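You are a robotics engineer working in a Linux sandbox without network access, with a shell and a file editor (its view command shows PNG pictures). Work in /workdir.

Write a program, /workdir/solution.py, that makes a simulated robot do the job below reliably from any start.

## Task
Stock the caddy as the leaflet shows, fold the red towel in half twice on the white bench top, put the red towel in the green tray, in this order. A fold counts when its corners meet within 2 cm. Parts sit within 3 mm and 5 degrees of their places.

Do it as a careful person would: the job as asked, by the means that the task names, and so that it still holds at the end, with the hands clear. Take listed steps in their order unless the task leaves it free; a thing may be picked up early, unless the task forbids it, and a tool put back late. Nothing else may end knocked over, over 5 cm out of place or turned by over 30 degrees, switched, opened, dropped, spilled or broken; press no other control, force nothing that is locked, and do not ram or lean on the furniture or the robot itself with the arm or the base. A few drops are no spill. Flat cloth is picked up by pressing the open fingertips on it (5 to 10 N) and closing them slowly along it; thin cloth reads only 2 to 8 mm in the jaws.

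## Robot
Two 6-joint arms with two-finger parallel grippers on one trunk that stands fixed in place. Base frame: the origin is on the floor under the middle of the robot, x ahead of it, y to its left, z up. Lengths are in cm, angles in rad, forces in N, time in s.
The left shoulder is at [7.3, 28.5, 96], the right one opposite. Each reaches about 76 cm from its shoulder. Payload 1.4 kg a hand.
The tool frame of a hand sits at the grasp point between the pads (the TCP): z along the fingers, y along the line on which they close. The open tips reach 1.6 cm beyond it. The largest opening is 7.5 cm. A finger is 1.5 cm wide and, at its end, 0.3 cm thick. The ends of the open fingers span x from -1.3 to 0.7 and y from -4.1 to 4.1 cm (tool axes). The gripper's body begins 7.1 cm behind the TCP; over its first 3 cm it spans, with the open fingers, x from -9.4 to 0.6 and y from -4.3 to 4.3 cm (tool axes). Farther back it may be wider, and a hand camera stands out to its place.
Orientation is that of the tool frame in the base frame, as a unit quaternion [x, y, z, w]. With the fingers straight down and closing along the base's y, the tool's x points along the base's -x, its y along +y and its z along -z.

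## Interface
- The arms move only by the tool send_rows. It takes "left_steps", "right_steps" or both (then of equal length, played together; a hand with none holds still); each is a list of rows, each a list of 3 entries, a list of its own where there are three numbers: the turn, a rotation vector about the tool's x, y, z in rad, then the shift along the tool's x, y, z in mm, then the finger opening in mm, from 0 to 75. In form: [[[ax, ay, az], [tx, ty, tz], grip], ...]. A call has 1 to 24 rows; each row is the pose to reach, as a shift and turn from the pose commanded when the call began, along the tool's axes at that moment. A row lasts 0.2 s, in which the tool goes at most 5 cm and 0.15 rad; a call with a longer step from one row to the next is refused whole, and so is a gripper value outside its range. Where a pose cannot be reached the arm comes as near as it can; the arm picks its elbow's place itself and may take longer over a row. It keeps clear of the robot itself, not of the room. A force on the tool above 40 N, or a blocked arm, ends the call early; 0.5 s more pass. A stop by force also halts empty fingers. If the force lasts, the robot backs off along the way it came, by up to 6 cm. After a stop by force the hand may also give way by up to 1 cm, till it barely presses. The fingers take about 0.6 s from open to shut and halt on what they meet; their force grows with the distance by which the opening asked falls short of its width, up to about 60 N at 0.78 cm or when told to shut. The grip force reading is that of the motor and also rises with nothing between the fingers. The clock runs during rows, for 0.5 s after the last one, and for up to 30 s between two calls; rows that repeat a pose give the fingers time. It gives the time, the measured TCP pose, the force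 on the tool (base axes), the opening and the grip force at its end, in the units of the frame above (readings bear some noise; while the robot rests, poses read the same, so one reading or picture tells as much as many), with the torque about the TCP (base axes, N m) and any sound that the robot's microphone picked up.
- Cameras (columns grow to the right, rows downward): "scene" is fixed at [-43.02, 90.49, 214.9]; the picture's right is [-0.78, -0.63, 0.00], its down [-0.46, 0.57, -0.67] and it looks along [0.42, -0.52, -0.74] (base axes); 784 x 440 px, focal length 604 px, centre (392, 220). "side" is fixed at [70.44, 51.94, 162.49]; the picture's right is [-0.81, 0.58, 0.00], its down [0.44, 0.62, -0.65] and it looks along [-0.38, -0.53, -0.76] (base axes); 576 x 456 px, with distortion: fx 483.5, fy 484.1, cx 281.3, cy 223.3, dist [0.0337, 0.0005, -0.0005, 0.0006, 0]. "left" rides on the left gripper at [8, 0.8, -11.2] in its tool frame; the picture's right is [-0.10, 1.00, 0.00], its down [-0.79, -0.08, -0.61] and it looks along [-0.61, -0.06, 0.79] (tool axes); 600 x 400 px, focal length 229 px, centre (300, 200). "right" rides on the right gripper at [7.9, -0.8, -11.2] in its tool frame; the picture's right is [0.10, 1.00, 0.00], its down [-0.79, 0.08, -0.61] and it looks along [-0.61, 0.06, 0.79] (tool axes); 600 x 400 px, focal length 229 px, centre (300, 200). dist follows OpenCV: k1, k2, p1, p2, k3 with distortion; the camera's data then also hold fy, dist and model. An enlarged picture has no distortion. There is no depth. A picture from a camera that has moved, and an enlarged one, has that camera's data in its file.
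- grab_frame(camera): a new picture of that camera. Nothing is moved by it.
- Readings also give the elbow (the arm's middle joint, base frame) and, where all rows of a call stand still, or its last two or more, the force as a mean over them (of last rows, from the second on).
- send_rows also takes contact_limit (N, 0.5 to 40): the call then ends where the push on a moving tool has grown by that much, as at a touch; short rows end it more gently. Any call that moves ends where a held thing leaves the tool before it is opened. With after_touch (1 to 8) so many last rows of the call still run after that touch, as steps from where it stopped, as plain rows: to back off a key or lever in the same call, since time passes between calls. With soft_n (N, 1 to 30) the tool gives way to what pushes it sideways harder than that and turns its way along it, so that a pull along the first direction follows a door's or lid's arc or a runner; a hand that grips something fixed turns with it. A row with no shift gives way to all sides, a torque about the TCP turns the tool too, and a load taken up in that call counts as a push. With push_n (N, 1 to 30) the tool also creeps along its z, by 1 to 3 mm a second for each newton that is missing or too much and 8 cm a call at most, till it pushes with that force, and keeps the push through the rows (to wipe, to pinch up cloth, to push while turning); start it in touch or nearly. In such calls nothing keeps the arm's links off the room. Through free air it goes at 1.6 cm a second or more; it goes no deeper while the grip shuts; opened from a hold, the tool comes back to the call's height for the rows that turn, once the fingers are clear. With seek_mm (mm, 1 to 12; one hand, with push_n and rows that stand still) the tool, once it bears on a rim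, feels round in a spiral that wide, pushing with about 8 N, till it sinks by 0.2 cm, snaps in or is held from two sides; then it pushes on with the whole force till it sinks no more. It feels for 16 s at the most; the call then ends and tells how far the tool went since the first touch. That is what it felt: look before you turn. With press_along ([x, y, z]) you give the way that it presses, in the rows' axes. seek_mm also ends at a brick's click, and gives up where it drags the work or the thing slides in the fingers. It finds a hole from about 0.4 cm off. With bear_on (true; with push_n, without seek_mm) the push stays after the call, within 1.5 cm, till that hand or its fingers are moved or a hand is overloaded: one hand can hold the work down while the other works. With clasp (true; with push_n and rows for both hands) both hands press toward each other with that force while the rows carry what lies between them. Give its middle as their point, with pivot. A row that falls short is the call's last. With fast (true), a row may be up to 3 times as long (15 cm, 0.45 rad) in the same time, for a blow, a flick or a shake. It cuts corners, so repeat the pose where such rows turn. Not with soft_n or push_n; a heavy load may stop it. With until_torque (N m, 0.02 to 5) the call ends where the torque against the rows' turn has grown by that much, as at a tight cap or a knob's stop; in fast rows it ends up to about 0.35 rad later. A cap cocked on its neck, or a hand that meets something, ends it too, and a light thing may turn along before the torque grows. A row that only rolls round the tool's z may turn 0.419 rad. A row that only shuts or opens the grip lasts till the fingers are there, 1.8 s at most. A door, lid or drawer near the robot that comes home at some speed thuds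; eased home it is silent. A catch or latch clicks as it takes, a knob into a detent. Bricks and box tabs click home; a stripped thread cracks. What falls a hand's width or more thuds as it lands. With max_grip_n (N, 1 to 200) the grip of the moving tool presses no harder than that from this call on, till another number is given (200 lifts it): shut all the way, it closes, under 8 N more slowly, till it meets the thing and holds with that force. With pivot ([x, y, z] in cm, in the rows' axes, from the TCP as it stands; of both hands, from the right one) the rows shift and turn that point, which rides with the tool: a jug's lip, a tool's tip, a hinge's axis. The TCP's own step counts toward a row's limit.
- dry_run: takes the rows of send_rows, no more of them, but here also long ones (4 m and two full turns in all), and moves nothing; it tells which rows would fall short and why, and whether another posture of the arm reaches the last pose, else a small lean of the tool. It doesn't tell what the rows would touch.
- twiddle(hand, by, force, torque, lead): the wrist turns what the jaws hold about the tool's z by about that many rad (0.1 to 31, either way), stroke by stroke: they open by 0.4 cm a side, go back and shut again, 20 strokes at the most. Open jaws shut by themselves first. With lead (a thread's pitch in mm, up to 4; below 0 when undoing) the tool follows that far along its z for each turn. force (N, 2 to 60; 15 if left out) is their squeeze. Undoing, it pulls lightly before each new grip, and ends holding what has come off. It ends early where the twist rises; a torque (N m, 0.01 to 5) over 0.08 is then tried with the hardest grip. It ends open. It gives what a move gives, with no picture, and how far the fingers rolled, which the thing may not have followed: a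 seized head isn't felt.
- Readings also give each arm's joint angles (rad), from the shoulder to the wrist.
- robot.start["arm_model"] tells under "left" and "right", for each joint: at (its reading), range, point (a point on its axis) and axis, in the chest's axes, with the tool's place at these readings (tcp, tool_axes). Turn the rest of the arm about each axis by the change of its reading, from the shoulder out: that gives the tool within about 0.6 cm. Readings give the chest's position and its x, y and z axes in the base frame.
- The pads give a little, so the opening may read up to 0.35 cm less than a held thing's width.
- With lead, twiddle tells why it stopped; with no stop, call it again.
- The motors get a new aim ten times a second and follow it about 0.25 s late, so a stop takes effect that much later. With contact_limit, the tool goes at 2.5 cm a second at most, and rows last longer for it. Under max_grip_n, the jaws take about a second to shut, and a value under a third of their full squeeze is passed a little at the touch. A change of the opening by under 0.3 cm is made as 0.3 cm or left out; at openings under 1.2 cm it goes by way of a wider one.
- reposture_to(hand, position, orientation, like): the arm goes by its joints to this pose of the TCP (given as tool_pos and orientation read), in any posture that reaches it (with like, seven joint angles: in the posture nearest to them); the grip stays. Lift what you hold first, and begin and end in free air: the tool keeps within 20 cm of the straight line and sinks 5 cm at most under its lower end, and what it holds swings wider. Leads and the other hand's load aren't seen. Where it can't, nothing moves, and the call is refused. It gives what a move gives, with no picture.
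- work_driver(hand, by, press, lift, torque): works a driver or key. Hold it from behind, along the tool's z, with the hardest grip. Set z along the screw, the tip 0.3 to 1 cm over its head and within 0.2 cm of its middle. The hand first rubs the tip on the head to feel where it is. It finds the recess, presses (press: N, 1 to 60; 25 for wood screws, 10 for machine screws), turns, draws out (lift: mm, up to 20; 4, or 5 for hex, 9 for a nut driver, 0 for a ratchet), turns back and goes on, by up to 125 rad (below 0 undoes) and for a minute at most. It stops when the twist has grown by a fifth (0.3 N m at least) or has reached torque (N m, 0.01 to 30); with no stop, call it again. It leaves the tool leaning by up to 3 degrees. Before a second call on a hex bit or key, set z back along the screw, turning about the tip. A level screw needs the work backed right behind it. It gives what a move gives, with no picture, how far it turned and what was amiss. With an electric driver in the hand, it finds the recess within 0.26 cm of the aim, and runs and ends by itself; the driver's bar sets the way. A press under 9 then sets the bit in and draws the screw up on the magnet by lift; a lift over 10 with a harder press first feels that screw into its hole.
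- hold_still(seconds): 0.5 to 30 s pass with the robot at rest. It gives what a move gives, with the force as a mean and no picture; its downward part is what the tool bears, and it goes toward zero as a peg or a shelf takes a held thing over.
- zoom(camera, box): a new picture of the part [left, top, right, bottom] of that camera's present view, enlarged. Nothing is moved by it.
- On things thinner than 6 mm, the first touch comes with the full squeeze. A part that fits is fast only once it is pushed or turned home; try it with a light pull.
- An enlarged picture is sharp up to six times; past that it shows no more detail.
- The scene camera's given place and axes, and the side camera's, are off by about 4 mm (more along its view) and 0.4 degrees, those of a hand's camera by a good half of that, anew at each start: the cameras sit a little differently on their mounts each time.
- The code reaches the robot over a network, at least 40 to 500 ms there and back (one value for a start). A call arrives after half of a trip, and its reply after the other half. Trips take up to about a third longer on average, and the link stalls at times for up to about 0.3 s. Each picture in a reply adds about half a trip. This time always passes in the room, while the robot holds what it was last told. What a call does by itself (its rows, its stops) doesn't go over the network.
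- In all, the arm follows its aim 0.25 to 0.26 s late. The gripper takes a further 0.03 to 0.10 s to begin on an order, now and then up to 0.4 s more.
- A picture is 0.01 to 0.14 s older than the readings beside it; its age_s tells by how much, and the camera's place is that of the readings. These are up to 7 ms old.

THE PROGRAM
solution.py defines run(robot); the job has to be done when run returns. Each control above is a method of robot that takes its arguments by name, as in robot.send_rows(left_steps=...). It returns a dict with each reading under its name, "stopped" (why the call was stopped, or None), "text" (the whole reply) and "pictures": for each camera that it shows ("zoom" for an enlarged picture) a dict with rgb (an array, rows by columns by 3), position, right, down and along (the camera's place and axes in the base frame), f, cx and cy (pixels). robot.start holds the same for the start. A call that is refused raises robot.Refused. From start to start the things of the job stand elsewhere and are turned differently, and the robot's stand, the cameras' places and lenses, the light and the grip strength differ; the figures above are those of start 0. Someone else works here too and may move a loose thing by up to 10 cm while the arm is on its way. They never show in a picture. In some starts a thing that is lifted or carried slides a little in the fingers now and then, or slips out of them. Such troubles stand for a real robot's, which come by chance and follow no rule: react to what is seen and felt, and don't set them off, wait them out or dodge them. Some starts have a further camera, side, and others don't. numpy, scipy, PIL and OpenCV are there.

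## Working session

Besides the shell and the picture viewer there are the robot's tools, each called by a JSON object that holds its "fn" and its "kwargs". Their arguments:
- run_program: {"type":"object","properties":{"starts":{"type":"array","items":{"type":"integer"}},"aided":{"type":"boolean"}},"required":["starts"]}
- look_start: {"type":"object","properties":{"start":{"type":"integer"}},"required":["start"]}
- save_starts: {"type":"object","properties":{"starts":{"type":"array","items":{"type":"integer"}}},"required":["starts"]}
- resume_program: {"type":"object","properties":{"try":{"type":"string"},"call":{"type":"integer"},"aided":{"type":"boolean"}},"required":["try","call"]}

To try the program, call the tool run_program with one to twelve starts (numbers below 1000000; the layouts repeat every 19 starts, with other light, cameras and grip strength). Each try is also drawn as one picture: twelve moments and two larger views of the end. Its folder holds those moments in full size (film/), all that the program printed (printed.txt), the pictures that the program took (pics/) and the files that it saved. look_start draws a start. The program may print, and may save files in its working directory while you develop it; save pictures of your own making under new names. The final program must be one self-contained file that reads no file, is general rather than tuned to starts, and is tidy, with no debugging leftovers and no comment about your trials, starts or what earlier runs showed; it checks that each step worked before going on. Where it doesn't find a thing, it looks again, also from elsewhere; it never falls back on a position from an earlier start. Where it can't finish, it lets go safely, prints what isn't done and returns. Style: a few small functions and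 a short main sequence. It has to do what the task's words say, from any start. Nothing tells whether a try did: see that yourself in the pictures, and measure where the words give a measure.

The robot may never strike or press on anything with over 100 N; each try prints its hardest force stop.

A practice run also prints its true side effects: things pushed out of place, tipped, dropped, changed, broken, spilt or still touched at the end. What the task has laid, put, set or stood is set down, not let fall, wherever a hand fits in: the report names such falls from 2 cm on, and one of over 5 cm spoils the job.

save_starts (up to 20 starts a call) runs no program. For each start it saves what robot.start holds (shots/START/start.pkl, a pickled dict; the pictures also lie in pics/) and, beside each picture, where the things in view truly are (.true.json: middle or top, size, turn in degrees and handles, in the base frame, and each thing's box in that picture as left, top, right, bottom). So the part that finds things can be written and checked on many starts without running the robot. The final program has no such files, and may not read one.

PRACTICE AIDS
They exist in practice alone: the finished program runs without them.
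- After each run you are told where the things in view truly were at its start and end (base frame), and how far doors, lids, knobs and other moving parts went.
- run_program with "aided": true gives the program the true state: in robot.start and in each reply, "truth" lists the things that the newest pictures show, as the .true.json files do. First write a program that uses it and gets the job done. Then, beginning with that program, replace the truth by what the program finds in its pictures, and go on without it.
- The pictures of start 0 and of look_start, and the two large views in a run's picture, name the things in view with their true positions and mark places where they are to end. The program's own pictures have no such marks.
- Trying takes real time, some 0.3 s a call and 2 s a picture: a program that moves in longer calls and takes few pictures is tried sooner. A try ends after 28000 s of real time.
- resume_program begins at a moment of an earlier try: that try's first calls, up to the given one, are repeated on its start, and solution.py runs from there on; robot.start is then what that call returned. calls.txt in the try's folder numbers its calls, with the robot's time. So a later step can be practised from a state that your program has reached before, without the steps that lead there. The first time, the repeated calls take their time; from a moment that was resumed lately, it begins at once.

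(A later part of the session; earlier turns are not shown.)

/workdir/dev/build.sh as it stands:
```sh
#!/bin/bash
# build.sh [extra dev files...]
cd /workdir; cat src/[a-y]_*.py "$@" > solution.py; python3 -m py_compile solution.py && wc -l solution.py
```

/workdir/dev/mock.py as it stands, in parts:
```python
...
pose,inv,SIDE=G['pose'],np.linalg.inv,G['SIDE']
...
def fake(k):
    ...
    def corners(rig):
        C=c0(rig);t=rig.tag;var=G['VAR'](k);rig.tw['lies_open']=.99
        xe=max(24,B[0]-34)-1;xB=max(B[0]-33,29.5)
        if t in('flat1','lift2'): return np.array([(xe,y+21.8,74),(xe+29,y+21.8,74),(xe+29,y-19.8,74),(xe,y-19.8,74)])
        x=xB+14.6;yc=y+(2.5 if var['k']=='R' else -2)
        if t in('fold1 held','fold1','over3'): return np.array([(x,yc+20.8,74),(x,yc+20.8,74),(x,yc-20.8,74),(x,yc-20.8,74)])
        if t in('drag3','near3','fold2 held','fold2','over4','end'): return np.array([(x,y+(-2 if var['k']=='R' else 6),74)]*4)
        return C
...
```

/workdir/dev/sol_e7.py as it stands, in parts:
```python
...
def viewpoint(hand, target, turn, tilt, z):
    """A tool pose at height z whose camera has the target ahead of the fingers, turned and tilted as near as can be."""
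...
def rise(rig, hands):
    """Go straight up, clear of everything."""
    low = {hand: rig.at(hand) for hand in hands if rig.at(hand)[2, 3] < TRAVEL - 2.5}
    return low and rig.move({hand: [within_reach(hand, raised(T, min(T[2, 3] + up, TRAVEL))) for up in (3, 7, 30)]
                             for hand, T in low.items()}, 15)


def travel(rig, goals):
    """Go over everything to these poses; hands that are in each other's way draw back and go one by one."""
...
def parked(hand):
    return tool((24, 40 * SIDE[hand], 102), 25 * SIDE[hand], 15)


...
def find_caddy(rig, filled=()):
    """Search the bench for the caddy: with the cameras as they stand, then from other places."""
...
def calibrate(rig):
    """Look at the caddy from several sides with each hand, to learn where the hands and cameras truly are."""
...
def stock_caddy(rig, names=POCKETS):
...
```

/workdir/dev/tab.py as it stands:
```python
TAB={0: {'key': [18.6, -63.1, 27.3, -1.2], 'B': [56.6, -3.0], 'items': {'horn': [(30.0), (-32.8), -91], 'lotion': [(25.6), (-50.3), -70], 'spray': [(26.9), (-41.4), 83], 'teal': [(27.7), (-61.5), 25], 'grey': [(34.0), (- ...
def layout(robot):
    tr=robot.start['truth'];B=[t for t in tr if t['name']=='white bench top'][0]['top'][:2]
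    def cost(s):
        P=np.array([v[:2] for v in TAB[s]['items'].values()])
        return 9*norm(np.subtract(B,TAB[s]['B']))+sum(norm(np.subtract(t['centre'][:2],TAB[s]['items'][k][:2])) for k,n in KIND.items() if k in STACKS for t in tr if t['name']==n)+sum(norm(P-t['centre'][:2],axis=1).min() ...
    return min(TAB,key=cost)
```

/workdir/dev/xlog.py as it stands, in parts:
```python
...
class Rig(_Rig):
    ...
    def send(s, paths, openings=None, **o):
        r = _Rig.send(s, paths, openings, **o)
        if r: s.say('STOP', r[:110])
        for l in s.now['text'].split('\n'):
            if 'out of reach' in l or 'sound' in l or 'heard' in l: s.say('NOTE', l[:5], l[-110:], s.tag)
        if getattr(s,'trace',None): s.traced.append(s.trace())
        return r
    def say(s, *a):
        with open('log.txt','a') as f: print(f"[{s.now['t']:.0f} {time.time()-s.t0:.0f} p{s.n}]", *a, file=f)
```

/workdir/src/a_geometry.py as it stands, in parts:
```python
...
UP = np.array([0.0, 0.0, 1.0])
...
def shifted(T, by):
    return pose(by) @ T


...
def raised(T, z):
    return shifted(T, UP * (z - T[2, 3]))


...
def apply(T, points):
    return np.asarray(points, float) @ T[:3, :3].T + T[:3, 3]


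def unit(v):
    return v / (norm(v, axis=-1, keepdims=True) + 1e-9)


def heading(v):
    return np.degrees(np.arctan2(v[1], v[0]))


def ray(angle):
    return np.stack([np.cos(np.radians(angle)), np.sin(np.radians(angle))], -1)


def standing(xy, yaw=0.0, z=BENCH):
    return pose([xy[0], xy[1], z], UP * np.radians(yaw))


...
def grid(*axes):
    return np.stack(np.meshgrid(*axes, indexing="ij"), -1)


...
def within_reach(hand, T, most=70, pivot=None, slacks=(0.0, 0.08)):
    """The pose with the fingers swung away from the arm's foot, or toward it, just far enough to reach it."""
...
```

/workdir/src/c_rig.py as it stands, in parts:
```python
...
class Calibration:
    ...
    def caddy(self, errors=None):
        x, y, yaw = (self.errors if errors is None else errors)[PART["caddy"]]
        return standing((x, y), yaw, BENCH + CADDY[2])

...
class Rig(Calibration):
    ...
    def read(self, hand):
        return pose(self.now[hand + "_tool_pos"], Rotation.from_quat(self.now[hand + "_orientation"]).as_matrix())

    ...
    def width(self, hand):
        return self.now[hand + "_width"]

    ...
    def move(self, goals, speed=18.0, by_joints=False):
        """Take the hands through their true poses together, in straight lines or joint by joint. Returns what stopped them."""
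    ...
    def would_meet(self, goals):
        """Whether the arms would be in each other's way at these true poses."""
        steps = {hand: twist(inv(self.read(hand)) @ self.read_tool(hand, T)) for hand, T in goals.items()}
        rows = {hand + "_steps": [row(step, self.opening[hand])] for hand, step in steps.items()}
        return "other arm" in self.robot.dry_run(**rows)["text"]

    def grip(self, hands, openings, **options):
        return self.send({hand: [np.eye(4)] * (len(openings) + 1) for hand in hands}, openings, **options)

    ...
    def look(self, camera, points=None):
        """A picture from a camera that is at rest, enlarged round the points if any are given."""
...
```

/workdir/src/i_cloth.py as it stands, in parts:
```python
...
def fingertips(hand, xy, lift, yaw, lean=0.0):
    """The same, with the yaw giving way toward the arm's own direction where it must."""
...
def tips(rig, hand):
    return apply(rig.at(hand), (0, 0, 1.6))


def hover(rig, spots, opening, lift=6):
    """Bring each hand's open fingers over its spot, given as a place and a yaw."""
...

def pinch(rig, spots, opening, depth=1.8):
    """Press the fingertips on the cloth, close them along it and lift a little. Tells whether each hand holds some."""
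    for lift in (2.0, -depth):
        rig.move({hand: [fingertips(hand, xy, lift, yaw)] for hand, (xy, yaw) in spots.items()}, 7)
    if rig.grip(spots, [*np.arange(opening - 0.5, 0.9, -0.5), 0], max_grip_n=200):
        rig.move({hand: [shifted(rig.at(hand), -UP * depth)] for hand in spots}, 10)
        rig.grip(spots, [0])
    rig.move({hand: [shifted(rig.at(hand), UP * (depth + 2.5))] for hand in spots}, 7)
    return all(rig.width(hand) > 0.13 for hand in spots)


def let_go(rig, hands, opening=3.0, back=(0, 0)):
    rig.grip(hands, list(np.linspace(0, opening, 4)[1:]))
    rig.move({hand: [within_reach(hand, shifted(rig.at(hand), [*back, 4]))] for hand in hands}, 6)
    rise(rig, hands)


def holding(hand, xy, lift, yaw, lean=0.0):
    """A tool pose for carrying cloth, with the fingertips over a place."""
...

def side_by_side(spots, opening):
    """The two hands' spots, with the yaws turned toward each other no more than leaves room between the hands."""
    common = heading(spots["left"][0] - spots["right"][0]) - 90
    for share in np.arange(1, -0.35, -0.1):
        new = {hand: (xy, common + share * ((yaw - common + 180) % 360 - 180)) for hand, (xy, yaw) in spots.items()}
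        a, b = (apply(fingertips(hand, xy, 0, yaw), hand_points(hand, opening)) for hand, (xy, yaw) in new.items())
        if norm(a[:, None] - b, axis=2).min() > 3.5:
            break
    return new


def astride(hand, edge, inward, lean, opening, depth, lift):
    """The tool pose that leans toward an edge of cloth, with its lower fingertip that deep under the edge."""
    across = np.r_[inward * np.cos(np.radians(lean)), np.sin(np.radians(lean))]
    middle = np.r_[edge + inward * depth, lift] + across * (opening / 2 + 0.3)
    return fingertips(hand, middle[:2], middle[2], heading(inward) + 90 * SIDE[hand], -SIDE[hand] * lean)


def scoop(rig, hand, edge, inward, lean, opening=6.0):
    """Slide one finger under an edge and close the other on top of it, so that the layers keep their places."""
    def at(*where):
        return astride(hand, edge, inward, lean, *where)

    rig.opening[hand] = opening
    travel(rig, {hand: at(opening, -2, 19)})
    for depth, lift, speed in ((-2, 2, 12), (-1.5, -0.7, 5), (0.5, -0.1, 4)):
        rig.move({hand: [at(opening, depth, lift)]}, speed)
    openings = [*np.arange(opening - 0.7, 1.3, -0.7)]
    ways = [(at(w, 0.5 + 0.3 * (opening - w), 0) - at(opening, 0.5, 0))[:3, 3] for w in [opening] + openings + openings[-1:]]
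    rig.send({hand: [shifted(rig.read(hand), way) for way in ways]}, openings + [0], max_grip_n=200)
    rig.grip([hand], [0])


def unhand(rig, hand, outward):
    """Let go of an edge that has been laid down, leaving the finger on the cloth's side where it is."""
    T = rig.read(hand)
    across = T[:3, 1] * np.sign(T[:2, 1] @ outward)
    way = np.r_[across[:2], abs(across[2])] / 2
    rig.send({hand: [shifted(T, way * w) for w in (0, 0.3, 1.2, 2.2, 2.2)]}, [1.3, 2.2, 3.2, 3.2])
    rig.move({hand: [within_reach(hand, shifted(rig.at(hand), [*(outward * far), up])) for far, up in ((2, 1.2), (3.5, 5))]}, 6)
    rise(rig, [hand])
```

```bash
cd /workdir; python3 - <<'E'
p='src/i_cloth.py';s=open(p).read()
old=s[s.index('def pinch('):s.index('def let_go(')]
new='''def press(rig, poses, depth):
    """Come down on the bench at these poses; the arms are soft, so aiming below it presses lightly."""
    for up in (2.0, -depth):
        rig.move({hand: [shifted(T, UP * up)] for hand, T in poses.items()}, 7)


def gather(rig, poses, depth, drift=(0, 0, 0)):
    """Press the fingertips on the cloth and close them slowly, the hands drifting so far for each cm of closing."""
    press(rig, poses, depth)
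    for _ in range(4):
        start = max(map(rig.width, poses))
        openings = [*np.arange(start - 0.5, 0.9, -0.5), 0]
        path = [pose(np.multiply(drift, start - max(width, 0.8))) for width in [start] + openings]
        if not rig.send({hand: [way @ rig.read(hand) for way in path] for hand in poses}, openings, max_grip_n=200):
            break
        rig.move({hand: [shifted(raised(rig.at(hand), T[2, 3]), -UP * depth)] for hand, T in poses.items()}, 7)
    rig.grip(poses, [0])


def pinch(rig, spots, depth=1.8):
    """Pinch up the cloth at each hand's spot and lift it a little. Tells whether each hand holds some."""
    gather(rig, {hand: fingertips(hand, xy, 0, yaw) for hand, (xy, yaw) in spots.items()}, depth)
    rig.move({hand: [shifted(rig.at(hand), UP * (depth + 2.5))] for hand in spots}, 7)
    return all(rig.width(hand) > 0.13 for hand in spots)


'''
s=s.replace(old,new)
old=s[s.index('def side_by_side('):s.index('def astride(')]
new='''def side_by_side(rig, spots):
    """The two hands' spots, with the yaws turned toward each other no more than leaves room between the hands."""
    across = unit(spots["left"][0] - spots["right"][0])
    common = heading(across) - 90
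    for share in np.arange(1, -0.35, -0.15):
        new = {hand: (xy, common + share * ((yaw - common + 180) % 360 - 180)) for hand, (xy, yaw) in spots.items()}
        if not rig.would_meet({hand: fingertips(hand, xy - 1.2 * SIDE[hand] * across, 3, yaw) for hand, (xy, yaw) in new.items()}):
            break
    return new


'''
s=s.replace(old,new)
old=s[s.index('def scoop('):s.index('def unhand(')]
new='''def nip(rig, hand, edge, inward, lean, opening, outside=1.0, anchor=1.0, depth=1.6):
    """Pin the cloth with one finger and sweep its edge up against that with the other, so that the layers keep their places."""
    rig.opening[hand] = opening
    travel(rig, {hand: astride(hand, edge, inward, lean, opening, -outside, 17)})
    gather(rig, {hand: astride(hand, edge, inward, lean, opening, -outside, 0)}, depth,
           np.r_[anchor * inward * np.cos(np.radians(lean)), -0.6 * np.sin(np.radians(lean))] / 2)


'''
s=s.replace(old,new)
s=s.replace('for far, up in ((2, 1.2), (3.5, 5))]','for far, up in ((2, 0.8), (4, 1.2), (5, 5))]')
open(p,'w').write(s)
E
cat > dev/e8.py <<'E'
def corners(rig):
    t=[t for t in rig.now['truth'] if t['name']=='red towel']
    if t: rig.tw=t[0]
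    return apply(rig.off,rig.tw['own_corners'])
def report(rig,tag,cams=(),near=None):
    C=corners(rig);rig.tag=tag;rig.extra=dict(off=rig.off)
    for c in cams:
        if c in rig.lenses: rig.look(c,None if c in SIDE else grid([C[:,0].min()-14,C[:,0].max()+14],[C[:,1].min()-20,C[:,1].max()+20],[74,max([80]+[tips(rig,h)[2] for h in SIDE if rig.width(h)<2.5])]).reshape(-1,3))
    if near: rig.look(near[0],grid(near[1][0]+np.array([-5,5]),near[1][1]+np.array([-5,5]),[75]).reshape(-1,3))
    C=corners(rig);rig.say(tag,'w',rig.width('left'),rig.width('right'),' | '.join(' '.join('%.1f'%v for v in c) for c in C),rig.tw['lies_open'],rig.tw['top_z'],'tips',*[tips(rig,h).round(1) for h in SIDE if rig.width(h)<2.5])
    return C
def overview(rig,tag,m=None,hands=SIDE,zoom=False):
    C=corners(rig);m=np.array([(C[:,0].min()+C[:,0].max())/2,C[:,1].mean(),74]) if m is None else np.r_[m,74]
    for h in SIDE: rig.opening[h]=7.5
    P={h:viewpoint(h,m+[0,SIDE[h]*10*(len(hands)-1),0],0,8,103 if len(hands)>1 else 99) if h in hands else parked(h) for h in SIDE}
    travel(rig,P);return report(rig,tag,hands,zoom and ('left',corners(rig)[:2].mean(0)))
def lay_path(L,lam,drag=1.):
    return [(L+2+5*drag,L+3,0),(L+1+3*drag,L-1,0),(L-3,L-5,.3*lam),(L*.42,L*.36,.7*lam),(2.5,3.2,lam),(0,1.6,lam)]
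def spread_of(C): return max(norm((a-b)[:2]) for a in C for b in C)
def rel(C): return ' '.join('(%.1f %.1f %.1f)'%(*(c-C.mean(0))[:2],c[2]-74) for c in C)
def x_spread(rig,B,var,C,first):
    yc=B[1]-1;x0=max(B[0]-33,27);Y={'left':-45,'right':45}
    def both(x,z,w,lean=0): return {h:fingertips(h,(x,yc+SIDE[h]*w/2),z,Y[h],SIDE[h]*lean) for h in SIDE}
    def run_(L,speed=11): return rig.move({h:[l[h] for l in L] for h in SIDE},speed)
    m=np.array(apply(rig.off,rig.tw['centre']));sp={}
    for h,k,ins in (('left',0,1.0),('right',3,1.6 if first else 1.0)):
        d=unit((m-C[k])[:2]);sp[h]=(C[k][:2]+ins*d,np.clip(heading(d),-50,50))
    y0=[v[1] for v in sp.values()];sp=side_by_side(rig,sp);rig.say('yaws',np.round(y0),np.round([v[1] for v in sp.values()]),norm(sp['left'][0]-sp['right'][0]))
    hover(rig,sp,3.8);report(rig,'over',SIDE if first else ())
    ok=pinch(rig,sp);report(rig,'pinched')
    if not ok: let_go(rig,SIDE);return overview(rig,'start')
    (a,ya),(b,yb)=sp.values();u=unit(a-b);w=max(27,norm(a-b)-2);c=np.array([max((a+b)[0]/2,x0+6),yc]);yaw=dict(left=ya,right=yb)
    run_([{h:fingertips(h,sp[h][0]+SIDE[h]*u*(w-norm(a-b))/6,8,yaw[h]) for h in SIDE},{h:fingertips(h,c+SIDE[h]*u*w/2,17,yaw[h]) for h in SIDE},both(x0+8,31,max(33,w))])
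    for k in range(7):
        a=norm(tips(rig,'left')-tips(rig,'right'));run_([both(x0+8,31,a+1.4)],5);b=norm(tips(rig,'left')-tips(rig,'right'))
        if b-a<.7 or b>38.2: break
    w=b-var['slack'];run_([both(x0+8,31,w-.7)],5);report(rig,'hang1',('side',))
    xt=min(B[0]+2,66);xe=max(24,min(B[0]-34,xt-36))
    run_([both(xt+2,30.5,w)]);run_([both(xt-4,26,w),both(xe+20,20,w),both(xe+10,9.5,w),both(xe+3.5,3,w),both(xe,1,w)]);report(rig,'laid1')
    let_go(rig,SIDE,3,(-1.5,0));return overview(rig,'flat1')
def is_flat(rig,C): return min(norm((C[0]-C[1])),norm((C[2]-C[3])))>26 and norm((C[1]-C[2])[:2])>40.5 and rig.tw['lies_open']>.85
def x_fold1(rig,B,var,C):
    yc=B[1]+2.5;xB=max(B[0]-33,29.5)
    def both(x,z,w,lean=0): return {h:fingertips(h,(x,yc+SIDE[h]*w/2),z,-90*SIDE[h],SIDE[h]*lean) for h in SIDE}
    def run_(L,speed=11): return rig.move({h:[l[h] for l in L] for h in SIDE},speed)
    u=unit((C[1]-C[2])[:2]);v=np.array([u[1],-u[0]])
    E={'left':C[1,:2]-14.6*v,'right':C[2,:2]-14.6*v}
    G={h:(E[h]-SIDE[h]*u*1.8+var['sh']*v,heading(-SIDE[h]*u)) for h in SIDE};w=norm(E['left']-E['right'])-3.6
    hover(rig,G,4.5);pinch(rig,G);report(rig,'lift2')
    xm=(E['left'][0]+E['right'][0])/2;run_([both(xm,8,w),both(xm,17,w)],8);report(rig,'hang2')
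    run_([both(xB+1+d,z,w,l) for d,z,l in lay_path(13,30)],9);report(rig,'fold1 held')
    let_go(rig,SIDE,4.5,(-4,0))
    C=overview(rig,'fold1',(xB+7,yc),zoom=True);rig.say('F1',(C[1]-C[0]).round(1),(C[2]-C[3]).round(1))
    if var['drag']:
        e={'left':(C[1]-C[0])[0],'right':(C[2]-C[3])[0]};K={'left':C[1,:2],'right':C[2,:2]}
        P={h:K[h]-SIDE[h]*u*3-v*(3.5 if e[h]<0 else 8) for h in SIDE}
        hover(rig,{h:(P[h],-45*SIDE[h]) for h in SIDE},0.8);press(rig,{h:fingertips(h,P[h],.8,-45*SIDE[h]) for h in SIDE},var['drag']);report(rig,'pressed')
        rig.send({h:[shifted(rig.read(h),[-f*(e[h]+.3*np.sign(e[h])),0,0]) for f in np.linspace(0,1,5)] for h in SIDE});report(rig,'dragged')
        rig.move({h:[shifted(rig.at(h),UP*5)] for h in SIDE},7)
        C=overview(rig,'fold1b',(xB+7,yc));rig.say('F1b',var['drag'],(C[1]-C[0]).round(1),(C[2]-C[3]).round(1))
    return C
def x_fold2(rig,B,var,C):
    h,o='right','left';off=var['off'];op,outside,anchor,lam=var['g']
    L=C[:2].mean(0)[:2];R=C[2:].mean(0)[:2];u=unit(L-R);v=np.array([u[1],-u[0]]);D=B[1]-2
    edge=R-off*v;x=edge[0];travel(rig,{o:parked(o)})
    nip(rig,h,edge,u,lam,op,outside,anchor);rig.say('nip',edge);report(rig,'pinch3',(h,))
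    p=tips(rig,h)[:2];dl=op-outside if anchor else op/2-outside+1.
    rig.move({h:[holding(h,(x,y),z,0,lam*f) for y,z,f in ((p[1]+1,5,1),(p[1]+3,14,.6),(p[1]-1,21,.2),(D-22,24,0))]},8)
    C=report(rig,'drag3',('side',h))
    G=C[:2].mean(0)[:2]-[off,0];le=-var['le']
    P=[(21,17,0),(15,14.5,.3),(dl+6,10,.6),(dl+2.5,6,.9),(dl+.5,3.2,1)]
    rig.move({h:[holding(h,G-[0,d],z,0,le*f) for d,z,f in P]},8);C=report(rig,'near3',('side',h))
    G=C[:2].mean(0)[:2]-[off,0]
    rig.move({h:[holding(h,G-[0,dl],2.1,0,le)]},4);report(rig,'fold2 held')
    unhand(rig,h,np.array([0,1.]));report(rig,'unhand3')
    C=overview(rig,'fold2',G-[0,7],['left'],True);rig.say('F2 %.1f'%spread_of(C),rel(C));return C
def x_transfer(rig,B,var,C):
    off,op,outside,anchor,lam=var['t'];h='left'
    G=np.array([C[:,0].mean()-off,C[:,1].max()]);nip(rig,h,G,np.array([0,-1.]),lam,op,outside,anchor)
    report(rig,'pinch4',(h,));p=tips(rig,h)[:2]
    rig.move({h:[holding(h,p-[0,d_],z,0,-lam*f) for d_,z,f in ((1,5,.8),(6,12,.4),(11,25,0))]},8)
    report(rig,'lift4',('side',))
    tr=B[:2]+[-17,36];a2=ray(180);E=tr+[-7.5,7.3-off]
    P=[holding(h,E-a2*d,z+.6,90,-l) for d,z,l in [(19.5,24,0),(19,18,0)]+lay_path(17,28,.2)[2:]]
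    rig.move({h:[holding(h,(tips(rig,h)[:2]+tr+[10,0])/2,26,45)]+P[:1]},12);report(rig,'hang5')
    rig.move({h:P[1:]},8);report(rig,'tray held',('side',))
    rig.grip([h],[1.3,2.2,3.2]);rig.move({h:[within_reach(h,shifted(rig.at(h),[-1.5,0,4]))]},6);rise(rig,[h])
    C=overview(rig,'end',tr,['left'],True);rig.say('END %.1f'%spread_of(C),rel(C),'K',C.mean(0)[:2]-tr)
def x_towel(rig,s,var):
    B=apply(rig.off,[*TAB[s]['B'],74]);C=overview(rig,'start')
    for k in range(3):
        C=x_spread(rig,B,var,C,k==0)
        if is_flat(rig,C): break
    C=x_fold1(rig,B,var,C);C=x_fold2(rig,B,var,C);x_transfer(rig,B,var,C)
ST=[18,2,0,15,9,12,14,7,3,4,6,8]
def VAR(s):
    i=ST.index(s) if s in ST else s%12
    return dict(slack=[.5,2.][i%2],sh=.4,drag=[0,1.,0,1.8][i//3],off=[7.3,5][i//2%2],g=[(4.2,1,1,6),(5.8,1,1,6),(4.2,-.9,0,0)][i%3],le=30,t=[(5.5,7,1,1,12),(5.5,7,.5,.5,35)][i//3%2])
def run(robot):
    rig=Rig(robot);s=layout(robot)
    try:
        rig.tag='find';find_caddy(rig);rig.tag='cal';calibrate(rig)
        rig.off=rig.caddy()@inv(standing(np.add(TAB[s]['B'],[-8.5,-37.5]),0,77));rig.say('layout',s,VAR(s),rig.off[:2,3])
        try: stock_caddy(rig);rig.say('STOCKED')
        except Failed as e: rig.say('FAILED',e)
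        travel(rig,{'right':parked('right')});x_towel(rig,s,VAR(s))
    except Exception: rig.say(traceback.format_exc())
E
dev/build.sh dev/xlog.py dev/tab.py dev/wr.py dev/e8.py; cd dev; sed -i "s/yc=y+(2.5 if var\['k'\]=='R' else -2)/yc=y+2.5/; s/(-2 if var\['k'\]=='R' else 6)/-2/; s/'fold1','over3'/'fold1','over3','pressed','dragged','fold1b','pinch3'/" mock.py; python3 mock.py "[18,2,0,15,9,12,14,7,3,4,6,8]" 2>&1 | cut -c1-180 | head -90
```

```text
1437 solution.py
[0 0 p0] layout 18 {'slack': 0.5, 'sh': 0.4, 'drag': 0, 'off': 7.3, 'g': (4.2, 1, 1, 6), 'le': 30, 't': (5.5, 7, 1, 1, 12)} [0. 0.]
[0 0 p0] STOCKED
[4 0 p2] yaws [ 0. 50.] [-0. 50.] 13.695899901513776
[19 1 p6] yaws [ 0. 50.] [ 0. 50.] 14.118066309537703
[34 1 p8] yaws [ 0. 50.] [ 0. 50.] 14.118066309537703
[87 2 p13] nip [ 36.8 -11.3]
[0 0 p0] layout 2 {'slack': 2.0, 'sh': 0.4, 'drag': 0, 'off': 7.3, 'g': (5.8, 1, 1, 6), 'le': 30, 't': (5.5, 7, 1, 1, 12)} [0. 0.]
[0 0 p0] STOCKED
[4 0 p2] yaws [-48.  37.] [-48.  37.] 19.171161101956194
[19 0 p6] yaws [-48.  37.] [-48.  37.] 19.6528372322966
[34 0 p8] yaws [-48.  37.] [-48.  37.] 19.6528372322966
[86 1 p13] nip [45.9 -6.3]
[0 0 p0] layout 0 {'slack': 0.5, 'sh': 0.4, 'drag': 0, 'off': 5, 'g': (4.2, -0.9, 0, 0), 'le': 30, 't': (5.5, 7, 1, 1, 12)} [0. 0.]
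[0 0 p0] STOCKED
[4 0 p2] yaws [-26.  50.] [-26.  50.] 17.03509866090267
[19 0 p6] yaws [-26.  50.] [-26.  50.] 17.489969683521224
[33 0 p8] yaws [-26.  50.] [-26.  50.] 17.489969683521224
[85 1 p13] nip [ 39.1 -21.3]
[0 0 p0] layout 15 {'slack': 2.0, 'sh': 0.4, 'drag': 1.0, 'off': 5, 'g': (4.2, 1, 1, 6), 'le': 30, 't': (5.5, 7, 0.5, 0.5, 35)} [0. 0.]
[0 0 p0] STOCKED
[4 0 p2] yaws [-41.  39.] [-41.  39.] 17.319014091711807
[18 0 p6] yaws [-41.  39.] [-41.  39.] 17.779947736039926
[32 0 p8] yaws [-41.  39.] [-41.  39.] 17.779947736039926
[92 1 p15] nip [ 43.2 -21.3]
[0 0 p0] layout 9 {'slack': 0.5, 'sh': 0.4, 'drag': 1.0, 'off': 7.3, 'g': (5.8, 1, 1, 6), 'le': 30, 't': (5.5, 7, 0.5, 0.5, 35)} [0. 0.]
[0 0 p0] STOCKED
[4 0 p2] yaws [-27.  50.] [-27.  50.] 16.92761015162265
[18 0 p6] yaws [-27.  50.] [-27.  50.] 17.380008772496424
[33 0 p8] yaws [-27.  50.] [-27.  50.] 17.380008772496424
[95 1 p15] nip [ 40.9 -11.3]
[0 0 p0] layout 12 {'slack': 2.0, 'sh': 0.4, 'drag': 1.0, 'off': 7.3, 'g': (4.2, -0.9, 0, 0), 'le': 30, 't': (5.5, 7, 0.5, 0.5, 35)} [0. 0.]
[0 0 p0] STOCKED
[4 0 p2] yaws [-48.  38.] [-48.  38.] 18.643330295282073
[19 0 p6] yaws [-48.  38.] [-48.  38.] 19.124579982416968
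[34 0 p8] yaws [-48.  38.] [-48.  38.] 19.124579982416968
[96 1 p15] nip [ 40.9 -11.3]
[0 0 p0] layout 14 {'slack': 0.5, 'sh': 0.4, 'drag': 0, 'off': 5, 'g': (4.2, 1, 1, 6), 'le': 30, 't': (5.5, 7, 1, 1, 12)} [0. 0.]
[0 0 p0] STOCKED
[5 0 p2] yaws [-32.  48.] [-32.  48.] 16.984637215543557
[19 0 p6] yaws [-32.  48.] [-32.  48.] 17.44563709592447
[32 0 p8] yaws [-32.  48.] [-32.  48.] 17.44563709592447
[83 1 p13] nip [ 43.2 -11.3]
[0 0 p0] layout 7 {'slack': 2.0, 'sh': 0.4, 'drag': 0, 'off': 5, 'g': (5.8, 1, 1, 6), 'le': 30, 't': (5.5, 7, 1, 1, 12)} [0. 0.]
[0 0 p0] STOCKED
[4 0 p2] yaws [-10.  50.] [-10.  50.] 17.747834529936895
[18 0 p6] yaws [-10.  50.] [-10.  50.] 18.214830650411958
[32 0 p8] yaws [-10.  50.] [-10.  50.] 18.214830650411958
[84 1 p13] nip [ 39.1 -11.3]
[0 0 p0] layout 3 {'slack': 0.5, 'sh': 0.4, 'drag': 0, 'off': 7.3, 'g': (4.2, -0.9, 0, 0), 'le': 30, 't': (5.5, 7, 1, 1, 12)} [0. 0.]
[0 0 p0] STOCKED
[4 0 p2] yaws [-2. 50.] [-2. 50.] 18.18068855870222
[18 0 p6] yaws [-2. 50.] [-2. 50.] 18.658435253248562
[33 0 p8] yaws [-2. 50.] [-2. 50.] 18.658435253248562
[84 1 p13] nip [ 36.8 -16.3]
[0 0 p0] layout 4 {'slack': 2.0, 'sh': 0.4, 'drag': 1.8, 'off': 7.3, 'g': (4.2, 1, 1, 6), 'le': 30, 't': (5.5, 7, 0.5, 0.5, 35)} [0. 0.]
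[0 0 p0] STOCKED
[4 0 p2] yaws [-20.  50.] [-20.  50.] 17.684796439783106
[18 0 p6] yaws [-20.  50.] [-20.  50.] 18.161317518816688
[32 0 p8] yaws [-20.  50.] [-20.  50.] 18.161317518816688
[95 1 p15] nip [ 36.8 -16.3]
[0 0 p0] layout 6 {'slack': 0.5, 'sh': 0.4, 'drag': 1.8, 'off': 5, 'g': (5.8, 1, 1, 6), 'le': 30, 't': (5.5, 7, 0.5, 0.5, 35)} [0. 0.]
[0 0 p0] STOCKED
[4 0 p2] yaws [-18.  50.] [-18.  50.] 16.922071735586822
[18 0 p6] yaws [-18.  50.] [-18.  50.] 17.39116795167765
[32 0 p8] yaws [-18.  50.] [-18.  50.] 17.39116795167765
[94 1 p15] nip [ 39.1 -11.3]
[0 0 p0] layout 8 {'slack': 2.0, 'sh': 0.4, 'drag': 1.8, 'off': 5, 'g': (4.2, -0.9, 0, 0), 'le': 30, 't': (5.5, 7, 0.5, 0.5, 35)} [0. 0.]
[0 0 p0] STOCKED
[4 0 p2] yaws [-5. 50.] [-5. 50.] 15.763828883348356
[18 0 p6] yaws [-5. 50.] [-5. 50.] 16.207944453590425
[33 0 p8] yaws [-5. 50.] [-5. 50.] 16.207944453590425
[96 1 p15] nip [ 39.1 -16.3]
===== 18
  !!limit right [36.6  3.4 78. ] [0.89 1.38 0.42 1.56 1.19 0.99]
  !!limit right [36.6  3.4 78. ] [0.89 1.38 0.42 1.56 1.19 0.99]
===== 2
===== 0
===== 15
  !!limit right [43.1 -6.5 78. ] [0.67 1.38 0.47 1.56 1.12 0.75]
  !!limit right [43.1 -6.5 78. ] [0.67 1.38 0.47 1.56 1.12 0.75]
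===== 9
  !!limit right [40.7  1.8 77.9] [0.82 1.4  0.38 1.51 1.16 0.91]
  !!limit right [40.7  1.8 77.9] [0.82 1.4  0.38 1.51 1.16 0.91]
===== 12
  !!limit right [40.7  2.6 77.9] [0.83 1.39 0.39 1.49 1.16 0.92]
  !!limit right [40.7  2.6 77.9] [0.83 1.39 0.39 1.49 1.16 0.92]
===== 14
  !!limit right [54.  -3.4 91.4] [ 0.47  1.19  0.24  1.44  1.91 -1.1 ]
  !!limit right [54.  -3.3 90.3] [ 0.5   1.21  0.24  1.46  1.85 -1.19]
  !!limit right [53.9 -3.2 89.3] [ 0.52  1.23  0.24  1.47  1.79 -1.28]
```

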